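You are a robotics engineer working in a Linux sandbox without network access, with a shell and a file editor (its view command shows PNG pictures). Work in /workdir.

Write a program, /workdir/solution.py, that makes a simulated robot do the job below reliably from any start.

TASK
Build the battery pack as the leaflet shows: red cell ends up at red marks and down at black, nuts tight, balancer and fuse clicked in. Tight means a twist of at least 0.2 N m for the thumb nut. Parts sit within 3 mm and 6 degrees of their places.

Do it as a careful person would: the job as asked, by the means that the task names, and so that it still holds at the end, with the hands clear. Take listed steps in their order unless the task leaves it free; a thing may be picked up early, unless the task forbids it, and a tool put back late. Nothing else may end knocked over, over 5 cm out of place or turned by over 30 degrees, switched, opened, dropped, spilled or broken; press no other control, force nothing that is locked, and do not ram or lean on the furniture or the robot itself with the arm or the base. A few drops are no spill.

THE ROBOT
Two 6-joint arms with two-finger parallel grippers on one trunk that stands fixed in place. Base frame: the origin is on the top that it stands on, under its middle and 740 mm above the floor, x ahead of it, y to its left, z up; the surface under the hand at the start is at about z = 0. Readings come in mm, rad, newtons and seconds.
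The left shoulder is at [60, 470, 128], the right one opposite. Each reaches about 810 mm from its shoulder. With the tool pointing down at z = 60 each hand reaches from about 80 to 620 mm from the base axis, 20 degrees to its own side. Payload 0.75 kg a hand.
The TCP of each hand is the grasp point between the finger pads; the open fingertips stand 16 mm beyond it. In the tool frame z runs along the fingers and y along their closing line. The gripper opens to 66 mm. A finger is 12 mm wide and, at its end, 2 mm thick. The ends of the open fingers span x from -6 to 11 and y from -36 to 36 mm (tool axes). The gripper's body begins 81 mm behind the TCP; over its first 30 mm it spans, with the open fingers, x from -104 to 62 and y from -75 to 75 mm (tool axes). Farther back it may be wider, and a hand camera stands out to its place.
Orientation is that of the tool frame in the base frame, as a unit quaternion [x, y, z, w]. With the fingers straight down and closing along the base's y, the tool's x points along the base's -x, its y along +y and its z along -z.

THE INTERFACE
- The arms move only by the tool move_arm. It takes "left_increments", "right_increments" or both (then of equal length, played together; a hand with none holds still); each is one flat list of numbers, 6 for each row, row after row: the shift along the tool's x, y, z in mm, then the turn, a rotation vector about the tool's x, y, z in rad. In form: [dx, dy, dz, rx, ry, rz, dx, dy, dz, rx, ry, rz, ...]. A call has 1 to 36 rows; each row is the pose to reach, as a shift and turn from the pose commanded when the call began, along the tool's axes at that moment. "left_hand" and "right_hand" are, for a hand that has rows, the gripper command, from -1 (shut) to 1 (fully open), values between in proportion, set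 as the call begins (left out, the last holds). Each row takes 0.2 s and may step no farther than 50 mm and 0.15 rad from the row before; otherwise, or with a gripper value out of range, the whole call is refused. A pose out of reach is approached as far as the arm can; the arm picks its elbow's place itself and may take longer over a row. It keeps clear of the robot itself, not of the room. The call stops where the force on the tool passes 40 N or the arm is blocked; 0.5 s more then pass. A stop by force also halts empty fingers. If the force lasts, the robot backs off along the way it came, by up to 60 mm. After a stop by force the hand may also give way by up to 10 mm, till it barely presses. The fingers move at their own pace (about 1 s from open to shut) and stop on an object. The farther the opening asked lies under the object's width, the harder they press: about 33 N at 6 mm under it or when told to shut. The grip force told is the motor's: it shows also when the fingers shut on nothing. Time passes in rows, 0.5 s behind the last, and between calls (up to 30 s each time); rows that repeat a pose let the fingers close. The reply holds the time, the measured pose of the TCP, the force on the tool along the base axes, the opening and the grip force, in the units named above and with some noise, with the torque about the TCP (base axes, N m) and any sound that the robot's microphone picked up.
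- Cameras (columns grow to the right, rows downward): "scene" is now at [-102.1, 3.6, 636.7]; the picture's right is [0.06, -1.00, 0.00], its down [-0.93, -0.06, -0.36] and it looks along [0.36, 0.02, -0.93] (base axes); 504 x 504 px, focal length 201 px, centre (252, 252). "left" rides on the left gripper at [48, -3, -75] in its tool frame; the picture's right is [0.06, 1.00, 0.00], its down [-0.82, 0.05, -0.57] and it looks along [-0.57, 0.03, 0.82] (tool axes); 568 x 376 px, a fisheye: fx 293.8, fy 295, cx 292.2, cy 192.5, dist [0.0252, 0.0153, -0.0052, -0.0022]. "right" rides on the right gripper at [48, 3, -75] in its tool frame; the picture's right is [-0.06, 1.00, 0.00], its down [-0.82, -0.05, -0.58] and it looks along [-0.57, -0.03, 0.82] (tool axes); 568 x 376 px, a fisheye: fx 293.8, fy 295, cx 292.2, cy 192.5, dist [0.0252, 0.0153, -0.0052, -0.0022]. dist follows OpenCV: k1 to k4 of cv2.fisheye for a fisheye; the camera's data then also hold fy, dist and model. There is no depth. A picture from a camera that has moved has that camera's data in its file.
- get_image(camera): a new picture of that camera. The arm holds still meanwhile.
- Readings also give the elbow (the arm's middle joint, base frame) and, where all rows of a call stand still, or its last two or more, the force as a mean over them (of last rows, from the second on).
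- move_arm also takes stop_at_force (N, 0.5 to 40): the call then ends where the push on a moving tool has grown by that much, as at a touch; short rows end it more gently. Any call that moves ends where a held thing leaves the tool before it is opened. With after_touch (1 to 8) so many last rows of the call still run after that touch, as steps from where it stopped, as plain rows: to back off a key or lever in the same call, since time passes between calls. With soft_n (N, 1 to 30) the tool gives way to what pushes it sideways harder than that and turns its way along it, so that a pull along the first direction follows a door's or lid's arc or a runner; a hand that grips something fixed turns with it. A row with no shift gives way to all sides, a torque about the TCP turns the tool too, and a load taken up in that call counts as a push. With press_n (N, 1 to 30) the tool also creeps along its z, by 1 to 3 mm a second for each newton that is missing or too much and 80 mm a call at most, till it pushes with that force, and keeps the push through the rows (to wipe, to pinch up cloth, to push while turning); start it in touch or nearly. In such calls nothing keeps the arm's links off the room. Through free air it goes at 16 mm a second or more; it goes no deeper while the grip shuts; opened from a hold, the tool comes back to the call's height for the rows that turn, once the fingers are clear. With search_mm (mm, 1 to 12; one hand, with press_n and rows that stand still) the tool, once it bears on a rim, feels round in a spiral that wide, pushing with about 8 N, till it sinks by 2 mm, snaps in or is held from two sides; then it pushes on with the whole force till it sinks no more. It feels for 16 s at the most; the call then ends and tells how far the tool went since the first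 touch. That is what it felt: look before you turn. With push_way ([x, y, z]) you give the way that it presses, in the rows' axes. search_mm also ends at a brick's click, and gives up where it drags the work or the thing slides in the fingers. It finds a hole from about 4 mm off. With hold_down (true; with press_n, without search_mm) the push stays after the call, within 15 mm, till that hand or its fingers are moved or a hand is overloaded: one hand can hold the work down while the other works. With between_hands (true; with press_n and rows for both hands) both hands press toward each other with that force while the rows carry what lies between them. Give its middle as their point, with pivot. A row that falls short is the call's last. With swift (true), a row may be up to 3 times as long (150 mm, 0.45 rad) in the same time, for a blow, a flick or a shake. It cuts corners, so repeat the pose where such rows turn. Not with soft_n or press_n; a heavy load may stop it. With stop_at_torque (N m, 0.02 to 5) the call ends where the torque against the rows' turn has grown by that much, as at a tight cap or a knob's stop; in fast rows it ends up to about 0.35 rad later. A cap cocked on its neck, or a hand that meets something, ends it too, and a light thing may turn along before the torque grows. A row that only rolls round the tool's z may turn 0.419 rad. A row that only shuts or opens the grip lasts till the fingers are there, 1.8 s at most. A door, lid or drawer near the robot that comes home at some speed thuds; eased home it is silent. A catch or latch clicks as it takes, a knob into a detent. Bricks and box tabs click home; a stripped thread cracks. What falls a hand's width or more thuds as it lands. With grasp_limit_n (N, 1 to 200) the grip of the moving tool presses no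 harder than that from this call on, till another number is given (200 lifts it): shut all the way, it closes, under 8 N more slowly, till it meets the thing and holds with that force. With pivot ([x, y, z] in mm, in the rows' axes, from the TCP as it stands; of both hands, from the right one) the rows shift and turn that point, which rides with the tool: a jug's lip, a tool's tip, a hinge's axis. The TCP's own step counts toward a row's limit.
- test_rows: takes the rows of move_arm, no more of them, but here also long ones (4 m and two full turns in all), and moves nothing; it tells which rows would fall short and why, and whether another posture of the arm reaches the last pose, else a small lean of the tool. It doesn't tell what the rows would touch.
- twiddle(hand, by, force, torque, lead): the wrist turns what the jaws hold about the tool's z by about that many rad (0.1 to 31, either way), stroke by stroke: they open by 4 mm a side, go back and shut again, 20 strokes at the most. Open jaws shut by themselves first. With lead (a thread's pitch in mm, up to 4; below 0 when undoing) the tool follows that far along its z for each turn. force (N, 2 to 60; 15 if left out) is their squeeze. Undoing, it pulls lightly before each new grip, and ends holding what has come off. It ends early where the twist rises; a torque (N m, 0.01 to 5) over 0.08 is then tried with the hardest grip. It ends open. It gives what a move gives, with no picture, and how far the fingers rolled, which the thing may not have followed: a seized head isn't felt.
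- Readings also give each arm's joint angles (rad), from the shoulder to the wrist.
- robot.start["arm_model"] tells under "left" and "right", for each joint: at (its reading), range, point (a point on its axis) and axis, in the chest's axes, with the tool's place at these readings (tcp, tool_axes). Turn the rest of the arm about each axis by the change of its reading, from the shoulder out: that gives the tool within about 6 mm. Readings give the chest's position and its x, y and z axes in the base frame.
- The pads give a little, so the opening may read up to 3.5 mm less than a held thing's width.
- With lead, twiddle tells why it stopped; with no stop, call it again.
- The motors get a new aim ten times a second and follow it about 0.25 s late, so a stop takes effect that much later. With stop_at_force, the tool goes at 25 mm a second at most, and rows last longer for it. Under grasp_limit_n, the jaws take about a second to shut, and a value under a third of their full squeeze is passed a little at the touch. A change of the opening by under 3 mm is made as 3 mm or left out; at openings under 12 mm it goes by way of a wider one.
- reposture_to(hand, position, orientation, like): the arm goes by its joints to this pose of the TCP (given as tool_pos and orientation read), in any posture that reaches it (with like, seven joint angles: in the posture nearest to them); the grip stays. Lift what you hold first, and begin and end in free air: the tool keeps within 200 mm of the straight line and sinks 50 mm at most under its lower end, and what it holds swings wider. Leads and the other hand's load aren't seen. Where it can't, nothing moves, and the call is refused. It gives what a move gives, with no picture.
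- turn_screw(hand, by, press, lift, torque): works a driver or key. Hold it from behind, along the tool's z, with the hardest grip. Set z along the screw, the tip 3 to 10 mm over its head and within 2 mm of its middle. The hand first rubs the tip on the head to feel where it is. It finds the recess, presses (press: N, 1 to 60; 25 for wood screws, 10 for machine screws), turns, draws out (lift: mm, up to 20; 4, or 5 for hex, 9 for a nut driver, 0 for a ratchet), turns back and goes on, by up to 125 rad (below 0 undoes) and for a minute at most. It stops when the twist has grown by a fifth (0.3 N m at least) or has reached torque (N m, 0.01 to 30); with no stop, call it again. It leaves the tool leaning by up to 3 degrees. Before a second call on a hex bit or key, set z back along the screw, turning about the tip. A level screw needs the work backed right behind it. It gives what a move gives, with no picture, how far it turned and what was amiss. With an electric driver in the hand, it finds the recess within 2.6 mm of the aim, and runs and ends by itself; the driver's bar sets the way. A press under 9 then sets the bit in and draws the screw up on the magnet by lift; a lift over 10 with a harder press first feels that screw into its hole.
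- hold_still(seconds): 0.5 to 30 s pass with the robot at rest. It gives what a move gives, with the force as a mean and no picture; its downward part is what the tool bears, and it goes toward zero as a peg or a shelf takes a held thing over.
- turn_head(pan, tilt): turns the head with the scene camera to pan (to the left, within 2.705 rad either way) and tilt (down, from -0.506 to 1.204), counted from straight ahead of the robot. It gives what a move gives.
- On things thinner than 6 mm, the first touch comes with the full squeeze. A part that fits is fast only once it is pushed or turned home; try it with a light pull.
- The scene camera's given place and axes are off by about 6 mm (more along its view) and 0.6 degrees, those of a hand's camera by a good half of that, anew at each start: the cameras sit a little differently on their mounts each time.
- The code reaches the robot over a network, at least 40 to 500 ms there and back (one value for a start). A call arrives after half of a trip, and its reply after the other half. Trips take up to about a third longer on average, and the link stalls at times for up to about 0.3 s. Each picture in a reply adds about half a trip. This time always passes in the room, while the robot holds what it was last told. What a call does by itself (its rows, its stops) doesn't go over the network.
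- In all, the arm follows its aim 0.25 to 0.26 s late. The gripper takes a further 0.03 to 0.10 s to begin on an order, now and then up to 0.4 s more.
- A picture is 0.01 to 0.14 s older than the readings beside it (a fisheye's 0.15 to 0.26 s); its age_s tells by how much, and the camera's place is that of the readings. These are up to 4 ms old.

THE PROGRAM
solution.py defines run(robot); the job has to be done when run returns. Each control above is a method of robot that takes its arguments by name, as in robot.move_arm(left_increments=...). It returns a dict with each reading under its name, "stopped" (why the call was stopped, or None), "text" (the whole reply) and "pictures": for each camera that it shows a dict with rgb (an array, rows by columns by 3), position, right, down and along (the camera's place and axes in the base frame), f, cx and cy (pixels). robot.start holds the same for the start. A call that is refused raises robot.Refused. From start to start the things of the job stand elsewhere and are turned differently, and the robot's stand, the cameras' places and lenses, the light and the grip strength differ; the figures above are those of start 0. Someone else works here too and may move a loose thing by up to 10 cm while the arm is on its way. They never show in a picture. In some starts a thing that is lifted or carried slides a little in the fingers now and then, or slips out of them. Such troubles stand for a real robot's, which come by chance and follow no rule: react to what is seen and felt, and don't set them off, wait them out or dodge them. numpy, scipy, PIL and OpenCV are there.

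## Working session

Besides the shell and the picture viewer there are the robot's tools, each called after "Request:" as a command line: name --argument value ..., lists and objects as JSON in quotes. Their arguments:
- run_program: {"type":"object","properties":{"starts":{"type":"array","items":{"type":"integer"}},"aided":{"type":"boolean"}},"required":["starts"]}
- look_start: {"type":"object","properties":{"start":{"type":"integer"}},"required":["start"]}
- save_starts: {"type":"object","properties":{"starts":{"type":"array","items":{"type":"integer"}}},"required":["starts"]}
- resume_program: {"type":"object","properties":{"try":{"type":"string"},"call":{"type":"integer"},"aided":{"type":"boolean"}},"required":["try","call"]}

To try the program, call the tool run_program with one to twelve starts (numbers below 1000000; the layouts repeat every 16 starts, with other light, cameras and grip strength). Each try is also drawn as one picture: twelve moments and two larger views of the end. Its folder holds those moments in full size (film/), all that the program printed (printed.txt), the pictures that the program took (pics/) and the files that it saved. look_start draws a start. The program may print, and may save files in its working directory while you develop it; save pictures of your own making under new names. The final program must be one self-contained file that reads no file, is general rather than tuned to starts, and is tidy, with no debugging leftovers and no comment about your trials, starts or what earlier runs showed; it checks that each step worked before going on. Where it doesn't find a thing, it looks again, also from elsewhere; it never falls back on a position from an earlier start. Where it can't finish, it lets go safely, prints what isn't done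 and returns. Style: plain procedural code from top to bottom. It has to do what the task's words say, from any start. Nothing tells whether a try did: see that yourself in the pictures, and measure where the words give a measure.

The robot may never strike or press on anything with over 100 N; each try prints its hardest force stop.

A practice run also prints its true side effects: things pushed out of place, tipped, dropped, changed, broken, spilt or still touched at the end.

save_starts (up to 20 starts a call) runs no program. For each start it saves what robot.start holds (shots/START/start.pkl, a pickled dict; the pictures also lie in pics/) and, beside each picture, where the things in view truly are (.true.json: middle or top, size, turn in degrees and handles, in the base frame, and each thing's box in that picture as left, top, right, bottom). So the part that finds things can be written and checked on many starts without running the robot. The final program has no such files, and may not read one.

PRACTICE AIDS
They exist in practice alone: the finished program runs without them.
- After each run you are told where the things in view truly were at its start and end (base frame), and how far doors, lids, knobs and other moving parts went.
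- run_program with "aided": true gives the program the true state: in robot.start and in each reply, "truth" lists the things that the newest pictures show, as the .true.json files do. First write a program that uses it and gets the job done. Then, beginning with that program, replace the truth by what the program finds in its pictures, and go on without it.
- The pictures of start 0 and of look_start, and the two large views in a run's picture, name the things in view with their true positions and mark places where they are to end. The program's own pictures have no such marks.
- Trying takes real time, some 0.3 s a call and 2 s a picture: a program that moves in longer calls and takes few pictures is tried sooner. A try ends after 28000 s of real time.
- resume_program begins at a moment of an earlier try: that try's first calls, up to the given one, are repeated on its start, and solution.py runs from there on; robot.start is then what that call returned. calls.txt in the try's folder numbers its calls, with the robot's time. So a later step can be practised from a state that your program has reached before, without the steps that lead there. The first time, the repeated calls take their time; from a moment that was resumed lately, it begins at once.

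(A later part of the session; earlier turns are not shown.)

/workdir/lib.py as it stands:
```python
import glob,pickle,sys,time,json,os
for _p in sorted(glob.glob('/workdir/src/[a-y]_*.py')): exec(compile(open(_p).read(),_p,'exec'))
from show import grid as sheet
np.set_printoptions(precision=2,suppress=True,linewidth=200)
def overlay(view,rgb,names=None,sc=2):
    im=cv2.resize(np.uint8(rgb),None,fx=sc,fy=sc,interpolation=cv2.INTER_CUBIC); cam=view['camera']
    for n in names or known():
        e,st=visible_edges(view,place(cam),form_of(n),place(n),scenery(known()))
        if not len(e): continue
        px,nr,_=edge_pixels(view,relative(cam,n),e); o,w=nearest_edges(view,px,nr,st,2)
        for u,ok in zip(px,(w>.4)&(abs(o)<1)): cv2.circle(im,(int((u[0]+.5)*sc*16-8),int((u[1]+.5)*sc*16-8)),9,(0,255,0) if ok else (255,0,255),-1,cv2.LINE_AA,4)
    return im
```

```bash
cd /workdir; sed -n 1,360p src/f_job.py
```

```text
# ---------------------------------------------------------------- getting about

def travel(hand, goal, **options):
    """Goes up, across and down to a pose."""
    load = load_of(hand)
    start, above = (overhead(T, load) for T in (place(hand), goal))
    end = joints_for(hand, above, posture(hand, above))
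    path = line(hand, S.joints[hand], start)
    path += path[-1:] + swing(hand, path[-1], end)
    path += path[-1:] + line(hand, end, goal)
    play(hand, path, **options)


def aside(hand):
    return np.array([230, 380 * np.sign(S.arm[hand].points[0, 1]), 200])


def park(hand):
    """Takes a hand out of the middle."""
    if place(hand)[1, 3] / aside(hand)[1] < 0.79 or place(hand)[2, 3] < CLEAR_HEIGHT:
        travel(hand, downward(aside(hand), 0))


def view_from_above(point, height=300, yaw=0.0, slant=0.0):
    """Takes a picture with the nearer hand from over a point, or from as near to that as it reaches.
    A slant draws the camera back, so that other things glare."""
    hand = min(HANDS, key=lambda hand: np.linalg.norm(point - S.arm[hand].points[0]) + 200 * bool(load_of(hand)))
    T = downward((0, 0, 0), yaw, slant - 17 * DEG)
    eye = apply(flat(*point[:2], height, yaw), ((point[2] - height) * np.tan(slant), 0, 0))
    T = shifted(T, eye - apply(T, S.pose[hand + " camera"][:3, 3]))
    while stretch(hand, T) > 570 or np.hypot(*T[:2, 3]) < 170:
        T = shifted(T, 10 * unit((200, S.arm[hand].points[0, 1], T[2, 3]) - T[:3, 3]))
    if np.linalg.norm((place(other(hand)) - T)[:2, 3]) < 300:
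        park(other(hand))
    travel(hand, overhead(T, load_of(hand)), **({} if load_of(hand) else opening(hand, 66)))
    return take_view(hand)


# ---------------------------------------------------------------- finding things

TABLE_SPOTS = grid(flat(160, 0, 0), 216, 480, 12)
LARGE, SLANTS = ("base", "parts tray", "cell tray"), (25 * DEG, 0.0)


def rests_of(name, near=0.0):
    """The poses in which a thing stands the way it was laid out, within an eighth of a turn of a yaw."""
    if name == "leaflet":
        return [flat(0, 0, 0, yaw * DEG) @ pose(turn=(0, -60 * DEG, 0)) for yaw in range(-18, 19, 6)]
    return [flat(0, 0, 0, near + yaw * DEG) for yaw in range(-45, 46, 9)]


def see_cells(view):
    """Tells for each cell in the tray which end is up."""
    for cell, hole in zip(CELLS, TRAY_HOLES):
        ways, scores = (flat(*hole, 5), flat(*hole, 75) @ OVER), []
        for T in ways:
            put(cell, T, "cell tray", 0)
            points, colours = patch(view, cell, known())
            scores.append(likeness(view, apply(relative(view["camera"], cell), points)[None], colours)[0])
        put(cell, ways[np.argmax(scores)], "cell tray", doubt(1, 0.3, 1, 1))
    for cell in CELLS:
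        see(view, cell)


def view_of(name):
    """A picture from above in which a large thing is seen."""
    for attempt in range(2):
        if attempt or name not in known():
            seek(name)
        view = view_from_above(place(name)[:3, 3], 320, wrap(yaw_of(place(name)), np.pi))
        if see(view, name, least=0.6):
            return view
    raise Setback(f"the {name} can't be made out", name)


def calibrate(hand):
    """Finds the camera's true place on its hand, by the best fit of the fingers against two backgrounds."""
    views = [take_view(hand)]
    travel(hand, downward(aside(hand), 0.3 * (S.setbacks % 3)))
    views.append(take_view(hand))
    match = max((fit_fingers(hand, view) for view in views * 3), key=lambda match: match.share)
    if match.share < 0.84 - 0.02 * S.setbacks:
        raise Setback(f"the {hand} fingers can't be made out")
    take_in(hand + " camera", hand, match)


def survey():
    """Finds all things: the large ones from the head, then the small ones from over their trays."""
    for cell, hole in zip(CELLS, TRAY_HOLES):
        put(cell, flat(*hole, 5), "cell tray", doubt(1, 0.3, 1, 1))
    view = make_view("scene", S.robot.start["pictures"]["scene"])
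    for name in ("bar", "parts tray", "base", "cell tray", "frame"):
        find(view, name, rests_of(name), TABLE_SPOTS)
    find(view, "leaflet", rests_of("leaflet"), grid(flat(380, 0, 0), 100, 260, 15))
    for name, at in HOLDERS.items():
        put(name, flat(*at, 10), "parts tray", doubt(2, 0.5, 1, 1))
    view = view_of("parts tray")
    for name in ("base", "bar", "balancer", "fuse"):
        see(view, name)
    for name in LINKS + NUTS:
        T = place("parts tray")
        if not find(view, name, rests_of(name, yaw_of(T))[2::3], grid(T @ pose((0, 0, 8)), 66, 102, 6), "parts tray"):
            seek(name)
            view = view_of("parts tray")
    view = view_of("cell tray")
    for name in ("base", "frame"):
        see(view, name)
    see_cells(view)
    for name in THINGS:
        if name not in known() + ["leaflet"]:
            seek(name)
    view_of("base")


def falls_of(name, attitude):
    """The poses in which a part rests on a level top in an attitude, with its middle over the origin."""
    corners = apply(attitude, corners_of(form_of(name)["boxes"]))
    rest = shifted(attitude, -np.r_[(corners.min(0) + corners.max(0))[:2] / 2, corners[:, 2].min()])
    yaws = range(0, 360, 15) if attitude is SIDE else [0] if kind_of(name) in ("cell", "nut") else range(0, 180, 9)
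    return [flat(0, 0, 0, yaw * DEG) @ rest for yaw in yaws]


def find_on_tops(view, name, attitudes, near, radius):
    """Looks round a point for a part that rests on any level top."""
    spots, best = grid(flat(*near[:2], 0), radius, radius, 6), 0
    put(name, NOWHERE, None, 0)
    for carrier, top in ((None, 0), ("parts tray", 8), ("base", 8.5), ("cell tray", 24), ("frame", 10), ("bar", 10)):
        there = spots[covers(carrier, spots)] + (place(carrier)[2, 3] + top) * UP if carrier else spots
        for attitude in attitudes:
            best = find(view, name, falls_of(name, attitude), there, carrier, beat=best) or best
    return name in known()


def lookouts(last):
    """Points to look down at: where a thing was last, and from there on all over the table."""
    points = [point for point in grid(flat(240, 0, 0), 180, 450, 180) if np.linalg.norm(point) > 150]
    return sorted(points + [last[:3, 3] * (1, 1, 0)], key=lambda point: np.linalg.norm((point - last[:3, 3])[:2]))


def look_down_at(point, height, slant=0.0):
    """A picture from above, with the large things in it sighted, or found anew if they have been moved."""
    view = view_from_above(point, height, slant=slant)
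    for name in LARGE:
        if name in known() and np.linalg.norm((middle_of(name) - point)[:2]) < 220 and not see(view, name):
            find(view, name, rests_of(name, yaw_of(place(name))), grid(place(name), 108, 108, 12), least=0.7)
    return view


def is_at(name, carrier, T):
    """Looks whether a part has a pose on a carrier."""
    point = (place(carrier) @ T)[:3, 3]
    view = look_down_at(point, point[2] + 220)
    put(name, T, carrier, doubt(3, 0.5, 2, 5))
    if not see(view, name, least=0.45 if name in NUTS else 0.55) or np.linalg.norm((S.pose[name] - T)[:3, 3]) > 8:
        put(name, NOWHERE, None, 0)
    return name in known()


def seek_large(name, last):
    """Looks for a large thing from the head, and then from over the table."""
    rests = rests_of(name, yaw_of(last))
    for hand in HANDS:
        park(hand)
    if find(take_view("scene"), name, rests, TABLE_SPOTS):
        return True
    rests += rests_of(name, yaw_of(last) + np.pi / 2)
    return any(find(look_down_at(point, 340), name, rests, TABLE_SPOTS, least=0.75) for point in lookouts(last))


def seek_small(name, last):
    """Looks for a small part from over the table. One that has been in the fingers may have fallen over.
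    What is found counts only if a closer picture shows it too."""
    upset = name in S.touched or S.setbacks > 3
    attitudes = [np.eye(4), OVER, SIDE] if upset else [np.eye(4) if last[2, 2] > 0 else OVER]
    for point, slant in itertools.product(lookouts(last), SLANTS):
        if find_on_tops(look_down_at(point, 290, slant), name, attitudes, point, 126):
            spot = middle_of(name)
            if any(find_on_tops(look_down_at(spot, spot[2] + 200, closer), name, attitudes, spot, 18) for closer in SLANTS):
                return True
    return False


def seek(name):
    """Looks for a thing that isn't where it was thought to be, and first where it has lately been."""
    last, haunts = place(name if name in known() else "parts tray"), S.haunts[name]
    near = [(carrier, T) for carrier, T in haunts.items()
            if name not in known() or np.linalg.norm((place(carrier) @ T - last)[:2, 3]) < 80]
    S.haunts[name] = {}
    if not (any(is_at(name, *haunt) for haunt in near) or (seek_large if name in LARGE + LONG_PARTS else seek_small)(name, last)):
        S.haunts[name] = haunts
        raise Setback(f"the {name} isn't found", name)
    if name in LONG_PARTS:
        loosen(name, doubt(0, 5, 2, 0))


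# ---------------------------------------------------------------- taking and handing over

def see_pack(view):
    return any([sight(view, "base")] + [see(view, part) for part in LONG_PARTS if part in S.built])


def look_at(hand, name):
    """Sights a thing and what it stands on. After setbacks, a poorer sight of it will do."""
    view = take_view(hand)
    if S.carrier[name] == "base":
        see_pack(view)
    elif S.carrier[name]:
        sight(view, S.carrier[name])
    return sight(view, name, least=(0.38 if name in NUTS else 0.5) - 0.03 * S.setbacks)


def settle_in_fingers(name, side, turn):
    """A held thing may have slid between the pads, or turned about them; a flat module hardly turns till it is pushed."""
    A, turn = np.eye(6), turn * (0.1 if name in HOLDERS and name not in S.pushed else 1)
    A[:3, 3:] = np.cross(np.eye(3), S.pose[name][:3, 3] - PAD).T
    loosen(name, A @ np.diag(np.array([side, 0.1 * side, side, 0.15 * turn * DEG, turn * DEG, 0.15 * turn * DEG]) ** 2) @ A.T)


def shut_on(hand, name, grip):
    """Shuts the fingers; they draw the thing to their middle."""
    gap = S.gap[hand]
    set_grip(hand, 0)
    if S.gap[hand] > 1:
        S.touched.add(name)
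    if not grip.width - 4.5 < S.gap[hand] < grip.width + 2:
        set_grip(hand, gap)
        raise Setback(f"the fingers missed the {name}", name)
    T = relative(hand, name)
    nearest = min((inverse(turn @ grip.hand) for turn in alike_turns(name)), key=lambda M: np.linalg.norm(apart(M, T)[3:]))
    step = apart(pose(PAD), T @ inverse(nearest) @ pose(PAD)) * (1, 0, 1, 0, 1, 0)
    put(name, moved(pose(PAD), step) @ pose(-PAD) @ nearest, hand, doubt(0.4, 0.4, 0.4, 0.4))
    settle_in_fingers(name, 1, 2)


def take_up(name, way):
    hand, grip = way.hand, way.grip
    hold = inverse(place(name)) @ way.part @ grip.hand
    depth = span(name, place(name))[1] - apply(way.part @ grip.hand, TIP)[2] + 6
    S.haunts[name][S.carrier[name]] = S.pose[name]
    park(other(hand))
    heights = [depth + 130] * (name in LONG_PARTS) + [depth + 40, depth]
    travel(hand, shifted(place(name) @ hold, heights[0] * UP), **opening(hand, way.gap))
    for height in heights[1:] + [depth]:
        if not look_at(hand, name):
            raise Setback(f"the {name} isn't where it was", name)
        go(hand, shifted(place(name) @ hold, height * UP), pace=15)
    reach(hand, place(name) @ hold)
    S.haunts[name] = {} if name in LINKS + NUTS else {S.carrier[name]: S.pose[name]}
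    shut_on(hand, name, grip)
    go(hand, shifted(place(hand), 25 * UP), pace=8)


def hand_over(name, way):
    giver, taker = other(way.hand), way.hand
    _, offer, take = meeting(giver, name, grip_on(name), way.grip)
    hold = inverse(offer @ S.pose[name]) @ take
    travel(giver, offer)
    settle_in_fingers(name, 2, 4)
    see(take_view(giver), name)
    travel(taker, place(name) @ hold @ pose((0, 0, -70)), **opening(taker, 60))
    try:
        for back in (30, 0, 0):
            if not see(take_view(taker), name, least=0.4) and back:
                raise Setback(f"the {name} isn't seen in the other hand")
            go(taker, place(name) @ hold @ pose((0, 0, -back)), pace=10)
        shut_on(taker, name, way.grip)
        set_grip(giver, 50)
    finally:
        empty = other(S.carrier[name])
        go(empty, place(empty) @ pose((0, 0, -70)), pace=15)
        park(empty)


def fetch(name, seat):
    """Gets a part into a hand that can put it in its seat, and returns that hand."""
    for _ in range(4):
        ways = plan(name, seat)
        if not ways:
            raise Setback(f"no grip gets the {name} to its place", name)
        if S.carrier[name] not in HANDS:
            take_up(name, ways[0])
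        elif len(ways) == 1:
            return ways[0].hand
        else:
            hand_over(name, ways[1])
    raise Setback(f"the {name} doesn't come to hand")


# ---------------------------------------------------------------- placing

# For each kind: the height over its seat at which it first meets the pack, and how well it is lined up before.
ENTRY = {"cell": (18, 1.2), "frame": (43.5, 0.7), "link": (10, 0.6), "bar": (16.5, 0.7), "nut": (1.5, 0.6),
         "balancer": (10, 0.6), "fuse": (10, 0.6)}


def aim(hand, name, seat, lift):
    """The hand's pose that has the held part so far over its seat."""
    return shifted(place("base") @ seat, lift * UP) @ inverse(S.pose[name])


def offsets(name, seat, T=None):
    """Where the lower corners of a part (at a pose) are, from where they belong."""
    corners = corners_of(form_of(name)["boxes"][:1])
    corners = corners[apply(seat, corners)[:, 2] < apply(seat, corners)[:, 2].mean()]
    return apply(inverse(place("base")) @ (place(name) if T is None else T), corners) - apply(seat, corners)


def line_up(hand, name, seat, lift, within):
    """Sets the joints so that the shoulder alone can lower the part to a height over its seat; the others
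    then stay where friction holds them. Returns the joint angles for that height."""
    wanted = joints_for(hand, aim(hand, name, seat, lift), S.joints[hand])
    shoulder = np.eye(6)[1]
    raised = wanted + shoulder * 6 / forward(hand, wanted)[1][2, 1]
    for attempt in range(12):
        play(hand, [raised])
        lowered = np.where(shoulder, wanted, S.joints[hand])
        miss = np.linalg.norm(offsets(name, seat, true_pose(hand, lowered) @ S.pose[name])[:, :2], axis=1).max()
        if miss < within * (1 + 0.1 * attempt):
            break
    return lowered


def lower(hand, name, seat):
    """Lines a part up and lowers it, stage by stage, into its seat or till it stays behind."""
    entry, within = ENTRY[kind_of(name)]
    height = entry - 1
    lowered = line_up(hand, name, seat, height, within)
    for trust in (0, 1, 1):
        if offsets(name, seat)[:, 2].mean() > height + 3.5 * trust:
            retrust(hand, trust)
            play(hand, list(np.linspace(S.joints[hand], lowered, 4)[1:]), touching=True)
    while height > -2 and offsets(name, seat)[:, 2].mean() < height + 6:
        height = max(height - 10, -2)
        go(hand, aim(hand, name, seat, height), pace=4, touching=True)


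def push_home(hand, name, seat):
    """Feels a module into its slot and, once it is in, pushes it on, ever harder, till it snaps home."""
    S.pushed.add(name)
    if "snap" not in S.heard and (feel_down(hand, 16) or offsets(name, seat)[:, 2].mean() < 6):
        for force in (23, 30):
            if "snap" not in S.heard:
                feel_down(hand, force)


def look_at_work(hand, name, side=0.3, turn=0.5):
    """Sights the pack and the held part in one picture. Tells whether the pack is seen."""
    view = take_view(hand)
    seen = see_pack(view)
    settle_in_fingers(name, side, turn)
    if not see(view, name, least=0.55):
        settle_in_fingers(name, 2, 4)
        see(view, name, least=0.4)
    return seen


def bring_over(hand, name, seat):
    """Brings a held part to just over its seat, by way of a pose from which it doesn't hide the pack."""
```

```bash
cd /workdir; sed -n 360,700p src/f_job.py
```

```text
    """Brings a held part to just over its seat, by way of a pose from which it doesn't hide the pack."""
    entry = ENTRY[kind_of(name)][0]
    outward = unit(np.cross(UP, place("base")[:3, 3] - S.arm[hand].points[0])) * np.sign(S.arm[hand].points[0, 1])
    park(other(hand))
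    if name in LONG_PARTS:
        travel(hand, shifted(aim(hand, name, seat, entry + 30), 45 * outward))
        look_at_work(hand, name, 2, 4)
        go(hand, aim(hand, name, seat, entry + 25), pace=15)
    else:
        travel(hand, aim(hand, name, seat, entry + 30))
    if not look_at_work(hand, name, 2, 4):
        raise Setback("the pack isn't where it was", "base")
    go(hand, aim(hand, name, seat, entry + 6), pace=10)
    look_at_work(hand, name)


def insert(hand, name, seat):
    """Puts a held part in its seat, and goes on holding it."""
    seat = inverse(place("base")) @ best_turn(hand, name, place("base") @ seat, inverse(S.pose[name]), S.gap[hand] + 6,
                                              turn_price=len(alike_turns(name)) == 2)[1]
    for _ in range(4):
        bring_over(hand, name, seat)
        S.heard, S.haunts[name]["base"] = "", seat
        lower(hand, name, seat)
        if name in HOLDERS:
            push_home(hand, name, seat)
        look_at_work(hand, name, 1, 3)
        off = offsets(name, seat)
        if "snap" in S.heard if name in HOLDERS else off[:, 2].max() < 5 and abs(off.mean(0)[:2]).max() < 3:
            return seat
        go(hand, shifted(place(hand), (ENTRY[kind_of(name)][0] + 8 - off[:, 2].min()) * UP), pace=8)
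    raise Setback(f"the {name} doesn't go in")


def let_go(hand, name, seat):
    """Opens the fingers, draws them off and looks whether the part has stayed; a module's snap has told that."""
    put(name, seat, "base", doubt(0.5, 1, 0.5, 0.3) if name in LONG_PARTS else doubt(0.8, 1.2, 1.5, 1.5))
    set_grip(hand, S.gap[hand] + 10)
    go(hand, shifted(place(hand), 45 * UP), pace=12)
    if name not in HOLDERS and not (look_at(hand, name) and is_seated(name, seat)):
        raise Setback(f"the {name} isn't seen in its place", name)


def is_seated(name, seat):
    steps = [apart(seat @ turn, relative("base", name)) for turn in alike_turns(name)]
    step = min(steps, key=lambda step: np.linalg.norm(step[3:]))
    return np.linalg.norm(step[:3]) < 3.5 and np.linalg.norm(step[3:]) < 9 * DEG


def free_spots():
    spots = TABLE_SPOTS[(np.linalg.norm(TABLE_SPOTS, axis=1) > 130) & (TABLE_SPOTS[:, 0] > 20)]
    for name in known():
        if S.carrier[name] not in HANDS:
            spots = spots[~covers(name, spots, 35)]
    return spots


def relay_seat(name):
    """A place to stand a part where both hands reach it: on the bar if that is on, or else on the table."""
    grip = grips_of(name)[0]
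    on_bar = [apply(place("base"), (ROW, y, ON_BAR)) for y in range(-60, 61, 20) if "bar" in S.built]
    for spot in sorted([*on_bar, *free_spots()], key=lambda spot: abs(spot[1]) - 2 * spot[2])[:150]:
        T = flat(*spot, np.pi / 2)
        if all(best_turn(hand, name, T, grip.hand, grip.width + 16)[0] < 4 for hand in HANDS):
            return inverse(place("base")) @ T
    return None


def bring(name, seat):
    """Puts a part in its seat. Returns the hand, which still holds it, and the seat as the part is turned."""
    relay = None if name in HOLDERS or plan(name, seat) else relay_seat(name)
    if relay is not None:
        hand = fetch(name, relay)
        let_go(hand, name, insert(hand, name, relay))
    hand = fetch(name, seat)
    return hand, insert(hand, name, seat)


def build_in(name, seat):
    if not is_seated(name, seat):
        hand, seat = bring(name, seat)
        let_go(hand, name, seat)
    S.built[name] = seat


# ---------------------------------------------------------------- the nuts

PITCH, STROKE, TIGHT = 1.0, 2.8, 0.2
ON_STUD, ON_BAR = 115, 109


def clockwise(hand):
    """The way that the wrist's joint goes to do up a screw."""
    return np.sign(S.arm[hand].axes[5] @ S.arm[hand].tool[:3, 2])


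def nut_grip(nut, yaw, lift=0.0):
    return downward(apply(place(nut), (0, 0, NUT_WAIST + PAD[2] + lift)), yaw)


def set_height(nut, height):
    put(nut, flat(*S.pose[nut][:2, 3], np.clip(height, ON_BAR, ON_STUD)), "base", doubt(0.3, 0.5, 0.2, 0.1))


def seen_height(view, nut):
    """How high a nut stands on its stud, by where the picture shows its dark bore."""
    heights = np.arange(ON_BAR - 3, ON_STUD + 3, 0.25)
    rings = [circle_points(*S.pose[nut][:2, 3], radius, 12.3)[:, :3] + heights[:, None, None] * UP for radius in (4.6, 2.2)]
    outer, inner = (np.log(pick_up(view["image"], to_pixels(view, apply(relative(view["camera"], "base"), ring))) + 5)
                    for ring in rings)
    contrast = outer.mean((1, 2)) - inner.mean((1, 2))
    if contrast.max() < 0.35:
        raise Setback(f"the {nut} isn't on its stud", nut)
    return heights[contrast.argmax()]


def sight_pack(hand):
    view = take_view(hand)
    if not see_pack(view):
        raise Setback("the pack isn't where it was", "base")
    return view


def go_to_nut(nut):
    """Brings the nearer hand, open, round a nut on its stud, and returns that hand."""
    hand = min(HANDS, key=lambda hand: stretch(hand, nut_grip(nut, 0)))
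    yaw = bearing(hand, place(nut)[:3, 3])
    park(other(hand))
    travel(hand, nut_grip(nut, yaw, 45), **opening(hand, 42))
    sight_pack(hand)
    go(hand, nut_grip(nut, yaw, 15), pace=10)
    height = seen_height(sight_pack(hand), nut)
    set_height(nut, np.clip(S.pose[nut][2, 3], height - 2.5, height + 2.5))
    reach(hand, nut_grip(nut, yaw))
    return hand


def leave_nut(hand):
    set_grip(hand, 42)
    go(hand, shifted(place(hand), 45 * UP), pace=12)


def room_to_turn(hand):
    return STROKE - clockwise(hand) * S.aim[hand][5]


def grip_nut(hand, nut, room):
    """Opens the hand, rolls it back if it has less room to turn than that, and grips the nut anew.
    The wrist takes up its friction first, so that whatever twist then grows is the nut's."""
    set_grip(hand, 42)
    if room_to_turn(hand) < room:
        roll(hand, -clockwise(hand) * STROKE)
    reach(hand, nut_grip(nut, yaw_of(place(hand)) + np.pi), within=2.5)
    roll(hand, S.aim[hand][5] + 0.04 * clockwise(hand))
    S.friction[hand].append(S.reply[hand + "_wrist_torque"][2])
    set_grip(hand, 0)


def turn_nut(hand, nut, angle, pace, twist):
    """Turns the gripped nut by an angle, or as far as the wrist goes. Tells whether the twist grew so far."""
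    before, stopped = S.joints[hand][5], None
    if 22.5 < S.gap[hand] < 28:
        stopped = roll(hand, S.aim[hand][5] + clockwise(hand) * min(angle, room_to_turn(hand)), pace, stop_at_torque=twist)
    if not 22.5 < S.gap[hand] < 28:
        leave_nut(hand)
        raise Setback(f"the fingers are off the {nut}")
    set_height(nut, S.pose[nut][2, 3] - abs(S.joints[hand][5] - before) / (2 * np.pi) * PITCH)
    return bool(stopped)


def screw_on(nut, seat):
    """Starts a nut on its stud, under a light push, and runs it down to just over the bar."""
    off = (relative("base", nut) - seat)[:3, 3]
    if S.carrier[nut] not in HANDS and np.linalg.norm(off) < 12:
        put(nut, shifted(seat, min(off[2], 0) * UP), "base", 0)
        hand = go_to_nut(nut)
    else:
        hand, _ = bring(nut, seat)
        go(hand, aim(hand, nut, seat, -6), pace=4, touching=True)
        put(nut, seat, "base", 0)
        turn_nut(hand, nut, 2 * np.pi, 0.3, 0.45)
    for _ in range(12):
        to_go = max(0.1, (S.pose[nut][2, 3] - ON_BAR - 0.4) / PITCH * 2 * np.pi)
        grip_nut(hand, nut, to_go)
        stopped = turn_nut(hand, nut, to_go, 0.4, 0.15)
        if S.pose[nut][2, 3] < ON_BAR + (3 if stopped else 0.5):
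            S.built[nut] = S.pose[nut]
            return leave_nut(hand)
    leave_nut(hand)
    raise Setback(f"the {nut} doesn't run down")


def turn_till_tight(hand, nut):
    """Turns a nut on in short steps till the twist has stopped the wrist twice, or has long been felt.
    A stop goes by the twist's growth in one step, so a step after any strain begins from a new grip."""
    strained, stops, bites = True, 0, 0
    for _ in range(60):
        if strained or room_to_turn(hand) < 0.35:
            grip_nut(hand, nut, 2.0)
            gripped_at = place(hand)[:2, 3]
        stopped = turn_nut(hand, nut, 0.35, 0.07, TIGHT)
        bit = S.reply[hand + "_wrist_torque"][2] - np.mean(S.friction[hand]) > TIGHT
        strained = stopped or bit or np.linalg.norm(place(hand)[:2, 3] - gripped_at) > 2.5
        stops, bites = stops + stopped, bites + bit
        if stops == 2 or bites == 8:
            return True
    return False


def tighten(nut):
    """Does a nut up till it is tight, and then a little more."""
    put(nut, S.built[nut], "base", 0)
    hand = go_to_nut(nut)
    tight = turn_till_tight(hand, nut)
    for _ in range(4 * tight):
        grip_nut(hand, nut, 2.0)
        if turn_nut(hand, nut, 0.35, 0.07, 1.7 * TIGHT):
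            break
    leave_nut(hand)
    if not tight:
        raise Setback(f"the {nut} doesn't come tight")


# ---------------------------------------------------------------- the job

STEPS = ([("cell", flat(ROW, y, 15)) for y in HOLES[::2]] + [("cell", flat(ROW, y, 85) @ OVER) for y in HOLES[1::2]]
         + [("frame", flat(ROW, 0, 72))] + [("link", flat(ROW, y, 85)) for y in PEGS] + [("bar", flat(ROW, 0, 99))]
         + [("nut", flat(ROW, y, ON_STUD)) for y in STUDS] + [("tight nuts", None)]
         + [("balancer", flat(SOCKET_ROW, 55, 14)), ("fuse", flat(SOCKET_ROW, -55, 14))])


def next_part(kind, seat):
    """Of the loose parts of a kind, the nearest one that stands the right way up, if any does."""
    loose = [name for name in THINGS if kind_of(name) == kind and name not in S.built]
    return min(loose, key=lambda name: np.linalg.norm(middle_of(name) - middle_of("base")) - 1000 * place(name)[2, 2] * seat[2, 2])


def free_hands():
    """Opens fingers that have shut on what they don't carry."""
    for hand in HANDS:
        if not load_of(hand) and S.gap[hand] > 5 and S.reply[hand + "_grasp_force"] > 5:
            set_grip(hand, S.gap[hand] + 14)


def persist(action, *arguments):
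    """Does something; after a setback, looks for what was lost and goes at it again.
    Repeated setbacks may come from wrongly judged joints, so those are then judged anew."""
    lost = None
    for S.setbacks in range(8):
        try:
            free_hands()
            for hand in HANDS if S.setbacks in (2, 5) else ():
                forget_offsets(hand)
            if lost and S.carrier[lost] not in HANDS:
                seek(lost)
            return action(*arguments)
        except (Setback, S.robot.Refused) as setback:
            print(f"Setback: {setback}")
            why, lost = str(setback), getattr(setback, "lost", None)
    raise Setback(why)


def do_step(kind, seat):
    if kind == "tight nuts":
        for nut in NUTS:
            persist(tighten, nut)
    else:
        persist(screw_on if kind == "nut" else build_in, next_part(kind, seat), seat)


def clear_hands():
    """Sets down on the table whatever is still held, and takes both hands away."""
    for hand in HANDS:
        name = load_of(hand)
        if name:
            spot = min(free_spots(), key=lambda spot: np.linalg.norm(spot - S.arm[hand].points[0] - (200, 0, 0)))
            T = downward(spot, 0)
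            travel(hand, shifted(T, (1 - min(span(name, T @ S.pose[name])[0], -TIP[2])) * UP))
            carry(name, None)
            set_grip(hand, 66)
        park(hand)


def inspect():
    """Looks the pack over from above, and returns the parts on top that aren't in their places."""
    view = view_of("base")
    return [name for name in ("bar", "balancer", "fuse") if not (sight(view, name, least=0.4) and is_seated(name, S.built[name]))]


def run(robot):
    begin(robot)
    steps = list(STEPS)
    try:
        for hand in HANDS:
            persist(calibrate, hand)
        persist(survey)
        while steps:
            do_step(*steps[0])
            steps.pop(0)
        amiss = persist(inspect)
        print("Not seen in place: " + ", ".join(amiss) if amiss else "The pack is built.")
    except Setback as setback:
        print(f"Stopped: {setback}. Not done: " + (", ".join(kind for kind, _ in steps) or "the last look"))
    try:
        persist(clear_hands)
    except Setback as setback:
        print(f"The hands aren't clear: {setback}")
```

```bash
cd /workdir; cat sh.sh; cat mv.py; cat views.py; grep -an -E '^(---|Setback|Stopped|== mark)' runs/030_start42/printed.txt | head -30; cat mq.sh; wc -l mock.py
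```

```text
#!/bin/bash
# sh.sh RUN_startN from to
awk -v a=$2 -v b=${3:-99999} 'match($0,/^ +[[<]([0-9]+)/,m){n=m[1]+0} n>=a&&n<=b' runs/$1/printed.txt | grep -vE 'offsets|out of sight|^ *$' | sed -E "s/TRUE pack base \[([^]]*)\] \[[^]]*\]/B \1/; s/TRUE clamp bar/bar/; s/TRUE thumb nut/nut/g; s/move //; s/\.0([], ;])/\1/g; s/'(left|right)_hand'/h/; s/(\.[0-9]{3})[0-9]+/\1/g; s/ +/ /g; s/\([0-9.]+s\)//; s/'stop_at_torque'/tq/" | cut -c1-${W:-200}
# mv.py out cols scale [raw] [crop=] RUN_start:n ...
from views import *
out,cols,sc=sys.argv[1:4]; sc=float(sc); ims=[]; crop=[list(map(int,a[5:].split(','))) for a in sys.argv if a.startswith('crop=')]
for a in sys.argv[4:]:
    if ':' not in a: continue
    r,ns=a.split(':')
    for n in ns.split(','):
        f,source,pic,v=load('runs/'+r.replace('_','_start'),n)
        if 'before' not in sys.argv: after(f)
        im=cv2.resize(pic['rgb'],None,fx=sc,fy=sc,interpolation=cv2.INTER_CUBIC) if 'raw' in sys.argv else overlay(v,pic['rgb'],sc=sc)
        if crop: x0,y0,x1,y1=[int(c*sc) for c in crop[0]]; im=im[y0:y1,x0:x1]
        ims.append((f'{r}:{n}',im))
sheet(ims,'v/'+out+'.png',int(cols),1)
# python3 views.py RUN out.png cols scale [raw] [crop=x0,y0,x1,y1] n...
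from lib import *
import lib
def load(run,n):
    f=min(glob.glob(f'{run}/views/????[lrs].pkl'),key=lambda p:abs(int(p[-9:-5])-int(n)-.1)); source,pic,st,truth=pickle.load(open(f,'rb')); S.pushed=set(); vars(S).update(st)
    return f,source,pic,make_view(source,pic)
def after(f):
    if os.path.exists(f+'.after'):
        x=pickle.load(open(f+'.after','rb'))
        if isinstance(x,dict): S.pose=x
        else: S.pose,S.carrier=x
if __name__=='__main__':
    run,out,cols,sc=sys.argv[1:5]; ims=[]; raw='raw' in sys.argv; sc=float(sc)
    crop=[list(map(int,a[5:].split(','))) for a in sys.argv if a.startswith('crop=')]
    for n in [a for a in sys.argv[5:] if a.isdigit()]:
        f,source,pic,v=load(run,n)
        after(f)
        im=cv2.resize(pic['rgb'],None,fx=sc,fy=sc,interpolation=cv2.INTER_CUBIC) if raw else overlay(v,pic['rgb'],sc=sc)
        if crop: x0,y0,x1,y1=[int(c*sc) for c in crop[0]]; im=im[y0:y1,x0:x1]
        ims.append((n,im))
    sheet(ims,out,int(cols),1)
45:--- 0 cell
78:== mark 0 call 27 t=81.5 real=278
79:--- 1 cell
113:== mark 1 call 48 t=112.5 real=346
114:--- 2 cell
147:== mark 2 call 68 t=142.3 real=407
148:--- 3 cell
182:== mark 3 call 89 t=172.7 real=515
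183:--- 4 cell
282:Setback: the cell 3 doesn't go in
360:Setback: the cell 3 doesn't go in
367:Setback: the pack isn't where it was
377:Setback: the pack isn't where it was
387:Setback: the pack isn't where it was
468:Setback: the cell 3 doesn't go in
545:Setback: the cell 3 doesn't go in
625:Setback: the cell 3 doesn't go in
626:Stopped: the cell 3 doesn't go in. Not done: cell, cell, frame, link, link, link, bar, nut, nut, tight nuts, balancer, fuse
export OMP_NUM_THREADS=1
( LAST=10 python3 -u mock.py 4 7 drop:link:20:10:8:25 drop:link:-120:40:0:47 move:parts_tray:60:-70:0:230 > /tmp/q2.txt 2>&1
python3 -u mock.py 5 14 drop:balancer:-30:10:8:45 drop:fuse:-20:-30:8:50 > /tmp/q3.txt 2>&1 
LAST=1 python3 -u mock.py 3 0 drop:cell:-110:-20:0:5 > /tmp/q1.txt 2>&1 ) &
LAST=8 python3 -u mock.py 6 6 move:frame:-40:70:0:0 move:base:30:-60:0:20 > /tmp/q4.txt 2>&1
LAST=14 python3 -u mock.py 7 11 drop:nut:10:20:8:1 > /tmp/q5.txt 2>&1
wait
96 mock.py
```

```bash
cd /workdir; cat mock.py
```

```text
"""kinematic stand-in for the robot: python3 mock.py layout [first_step] [event ...]"""
import sys,os,pickle,copy,time,types,numpy as np,cv2
os.chdir('/workdir')
import t3 as W
from scipy.spatial.transform import Rotation
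k=int(sys.argv[1]); first=int(sys.argv[2]); EVENTS=sys.argv[3:]
W.setup(k); WS=W.S; rng=np.random.default_rng(k)
for h in W.HANDS: WS.pose[h]=rng.normal(size=6)*np.array([.3,.4,.5,1.5,1.5,1.5])*W.DEG
for n in W.CELLS: W.carry(n,'cell tray')
for n in W.LINKS+W.NUTS+['balancer','fuse']: W.carry(n,'parts tray')
class Refused(Exception): pass
class Robot:
    Refused=Refused
    def __init__(s):
        s.s0=pickle.load(open(f'shots/{k}/start.pkl','rb')); s.aim=dict(WS.joints); s.t=0; s.held={}; s.rays={}; s.tq={h:0 for h in W.HANDS}; s.z={}
        s.start=dict(s.s0); s.start['pictures']={c:s.render(c) for c in('scene','left','right')}
    def render(s,c):
        p=dict(s.s0['pictures'][c]); T=W.place(c+' camera'); H,Wd=p['rgb'].shape[:2]
        if c not in s.rays: s.rays[c]=W.to_rays(p,np.stack(np.meshgrid(np.arange(Wd),np.arange(H)),-1).reshape(-1,2))
        col=W.cast(W.scenery(W.known()),T[:3,3],s.rays[c]@T[:3,:3].T)[1][:,0].reshape(H,Wd,3)
        im=np.ascontiguousarray(np.clip(col,0,255).astype(np.uint8))
        if c!='scene':
            for side in(1,-1):
                px=W.to_pixels(p,W.apply(W.inverse(WS.pose[c+' camera']),W.finger_outline(side,WS.gap[c])))
                cv2.fillPoly(im,[np.int32(np.r_[px,[[side*2000,2000],[side*2000,px[0,1]]]]*16)],(35,35,35),cv2.LINE_AA,4)
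        p['rgb']=cv2.GaussianBlur(im,(0,0),.7); return p
    def reply(s,stopped=None,**more):
        r=dict(stopped=stopped,time_s=round(s.t,1),text='',**more)
        for h in W.HANDS:
            T=W.forward(h,WS.joints[h])[0]; j=np.zeros(7); j[W.JOINTS]=WS.joints[h]
            r.update({h+'_tool_pos':T[:3,3].round(1).tolist(),h+'_orientation':Rotation.from_matrix(T[:3,:3]).as_quat().tolist(),h+'_finger_gap':round(WS.gap[h],1),h+'_joint angles':j.tolist(),
               h+'_contact_force':[0,0,0],h+'_wrist_torque':[0,0,s.tq[h]],h+'_grasp_force':30.*(h in s.held)})
        return r
    def get_image(s,camera): s.t+=1; return dict(pictures={camera:s.render(camera)},stopped=None,text="")
    def release(s,h):
        n=s.held.pop(h,None)
        if n and WS.carrier[n]==h:
            if n in s.held.values(): return W.carry(n,W.other(h))
            W.carry(n,'base')
            for kind,seat in W.STEPS:
                if kind==W.kind_of(n) and np.linalg.norm((WS.pose[n]-seat)[:3,3])<5: WS.pose[n][:3,3]=seat[:3,3]
    def grip(s,h,gap):
        if gap>WS.gap[h]+1: s.release(h); WS.gap[h]=gap; return
        if h in s.held: return
        T=W.place(h); best=None
        for n in W.THINGS[4:]:
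            ds=[min(W.cast([(W.form_of(n),W.place(n))],W.apply(T,(x,-sg*WS.gap[h]/2,z)),sg*T[None,:3,1])[0][0] for x in(-2,0,2,6) for z in(7,9,10.5,12,13.5,15.5)) for sg in(1,-1)]
            if sum(ds)<WS.gap[h]-gap: best=n,ds
        if not best: WS.gap[h]=gap; return
        n,ds=best; WS.gap[h]-=sum(ds)+.8; s.held[h]=n
        if n not in s.z: W.carry(n,h); WS.pose[n][1,3]-=(ds[0]-ds[1])/2
    def move_arm(s,**kw):
        h='left' if 'left_increments' in kw else 'right'; rows=np.array(kw[h+'_increments']).reshape(-1,6); more={}; stopped=None
        if len(rows)>36: raise Refused('rows')
        if h+'_hand' in kw: s.grip(h,(kw[h+'_hand']+1)*33)
        T0=W.forward(h,s.aim[h])[0]; last=np.eye(4); n=s.held.get(h); s.tq[h]=.12; tw=0
        for r in rows:
            M=W.pose(r[:3],r[3:]); d=W.apart(np.eye(4),W.inverse(last)@M); last=M
            if np.linalg.norm(d[:3])>50 or np.linalg.norm(d[3:])>(.419 if np.linalg.norm(d[3:5])<.01 else .15): raise Refused(f'step {d}')
            s.aim[h]=W.backward(h,T0@M,s.aim[h]); s.t+=.2
            WS.joints[h]=np.clip(WS.joints[h],s.aim[h]-W.DEAD_BAND,s.aim[h]+W.DEAD_BAND)
            if n in W.NUTS and n not in s.z and abs(d[5])>.2 and np.linalg.norm(d[:3])<1: s.z[n]=115; WS.joints[h]=WS.joints[h].copy(); W.put(n,W.flat(W.ROW,108*np.sign(W.relative('base',n)[1,3]),115),'base',0)
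            if n in s.z:
                s.z[n]-=d[5]/6.283; WS.pose[n][2,3]=s.z[n]; tw=max(0,(108.8-s.z[n])*1.6); s.tq[h]=.12+tw
                if tw>kw.get('stop_at_torque',9): stopped='torque'; break
            if 'press_n' in kw and n in W.HOLDERS and np.linalg.norm(W.relative('base',n)[:3,3]-(W.SOCKET_ROW,55 if n=='balancer' else -55,14))<4: more['heard']='snap'; stopped='sank'
            for e in list(EVENTS):
                what,name,*a=e.split(':'); name=name.replace('_',' ')
                if what=='drop' and n and W.kind_of(n)==name and W.place(n)[2,3]>50:
                    EVENTS.remove(e); s.held.pop(h); WS.gap[h]=0; rest=sum([W.falls_of(n,A) for A in (np.eye(4),W.OVER,W.SIDE)],[]); rest=rest[int(a[3])%len(rest)]
                    W.put(n,W.shifted(rest,np.r_[W.place(n)[:2,3]+(float(a[0]),float(a[1])),float(a[2])]),None,0); print('EVENT',e,W.place(n)[:3,3]); n=None
                    stopped=f'stopped in row 1 ({h} hand): the held thing left the tool'; s.aim[h]=WS.joints[h]
                if what=='move' and s.t>float(a[3]) and W.place(h)[2,3]>150 and np.linalg.norm((W.place(h)[:3,3]-W.place(name)[:3,3])[:2])<200:
                    EVENTS.remove(e); W.carry(name,None); WS.pose[name]=W.shifted(WS.pose[name],(float(a[0]),float(a[1]),float(a[2]))); print('EVENT',e)
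            if stopped: break
        s.t+=.8; return s.reply(stopped,**more)
steps=[]
for kind,seat in W.STEPS[:first]:
    if seat is not None:
        n=W.next_part(kind,seat); seat=W.flat(*seat[:2,3],109) if kind=='nut' else seat; W.put(n,seat,'base',0); WS.built[n]=seat; steps.append((n,seat))
robot=Robot()
for n,_ in steps:
    if n in W.NUTS: robot.z[n]=109.3
import glob
G={'__name__':'sol'}
exec(compile(''.join(open(p).read() for p in sorted(glob.glob('src/[a-y]_*.py')))+open('hooks.py').read()+open('dev1.py').read(),'mocksol','exec'),G)
os.makedirs(f'/tmp/mock{os.getpid()}',exist_ok=True); os.chdir(f'/tmp/mock{os.getpid()}')
if first:
    def survey():
        for h in W.HANDS: G['calibrate'](h,robot.start['pictures'][h])
        for n in W.known(): G['put'](n,WS.pose[n].copy(),WS.carrier[n],G['doubt'](1,.5,.3,.3))
        G['S'].built=dict(steps)
    G['survey']=survey
G['STEPS']=G['STEPS'][first:int(os.environ.get('LAST',99))]
G['run'](robot)
print({n:W.relative('base',n)[:3,3].round(0).tolist() for n in W.THINGS[4:]})
```

```bash
cd /workdir; W=170 ./sh.sh 030_start42 89 112; python3 mv.py out 3 0.9 030_42:94,96,98,100,102,104
```

```text
 <89> base: 0.90 step [-0.2 0.4 0.1 0.1 -0. -0.1] 
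 <89> cell 4: 0.78 step [-0.3 0. 0.2 -0. 0.6 0. ] 
== mark 3 call 89 t=172.7 real=515
--- 4 cell
 [90] l r14 {h: 0.121} t=177.7 p=[231.8, 367.6, 135.4] F=[0.7, -1, 4.7] gap=37.1 
 <91> cell tray: 0.90 step [ 1.3 1.1 0.9 0.1 -0.3 -0.2] 
 <91> cell 3: 0.83 step [-0. 0.2 -0.5 0.4 0.9 -0. ] 
 [92] l r4 t=179.8 p=[232.8, 368.5, 98.1] F=[1.4, 1.3, 3.2] gap=37.1 
 <93> cell tray: 0.95 step [ 0.1 0.5 -0.6 -0. 0.1 0.1] 
 <93> cell 3: 0.63 step [-0. 0. -0.2 -0. -0. -0. ] 
 [94] l r2 t=181.1 p=[233.7, 370.1, 97.3] F=[-2.1, -0.1, 1.5] gap=37.1 
 [95] l r6 t=182.9 p=[235.2, 368.2, 72.9] F=[1.4, 1, 3.8] gap=37.1 
 [96] l r2 t=183.9 p=[233.8, 369.4, 70.6] F=[0.9, 0.5, 3.2] gap=37.1 
 [97] l r2 {h: -1.0} t=185.3 p=[233.9, 369.5, 70.5] F=[1.7, 0, 4.3] gap=20.2 
 [98] l r5 t=186.9 p=[232.8, 369, 96.6] F=[-1.3, 0.6, -5.3] gap=20 
 [99] l r19 t=191.7 p=[247, 36.5, 131.7] F=[1.9, -6.5, 8.1] gap=20 
 <100> base: 0.76 step [-2.7 -0.4 -1.1 0.1 0.3 0.1] 
 <100> cell 3: 0.08 NOT SEEN step [ 0. -0. 0. -0. 0. 0.] 
 <100> cell 3: 0.07 NOT SEEN step [ 0. -0. 0. -0. 0. 0.] 
 [101] l r4 t=195.5 p=[238.3, 41.6, 101.9] F=[-0.1, -4.3, 7] gap=20.2 
 <102> base: 0.68 step [-0.2 0. -0.2 0.1 -0.1 0. ] 
 <102> cell 3: 0.10 NOT SEEN step [ 0. -0. 0. -0. 0. -0.] 
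 <102> cell 3: 0.10 NOT SEEN step [ 0. -0. 0. -0. 0. -0.] 
 [103] l r2 t=198.4 p=[239.2, 41.5, 101] F=[2.7, -12.8, 3.5] gap=20 
 [104] l r2 t=199.4 p=[240.3, 41.3, 101.3] F=[-2.2, -0.5, -2.5] gap=20 
 [105] l r2 t=200.4 p=[248.3, 42.5, 103.5] F=[0.4, -6.2, -1.4] gap=20 
 [106] l r2 t=201.4 p=[245.3, 42.5, 103.2] F=[-2.9, 8.6, 2.4] gap=20 
 [107] l r2 t=202.4 p=[245, 41.4, 102.9] F=[-1.8, 7.4, 1.3] gap=20 
 [108] l r2 t=203.4 p=[244.2, 41.1, 102.9] F=[0.9, -0.6, -3.2] gap=20 
 [109] l r2 t=204.4 p=[243.8, 41.6, 102.8] F=[5.2, -11.5, 1.8] gap=20 
 [110] l r2 t=205.4 p=[243.2, 41.3, 103.1] F=[2.4, -5.6, -2.4] gap=20 
 [111] l r4 t=206.8 p=[243.2, 40.6, 101.6] F=[-1.6, 2.8, 5.6] gap=20 
 [112] l r4 t=208.2 p=[241.7, 40.3, 96.8] F=[-1.1, 5, 3.8] gap=20 
```

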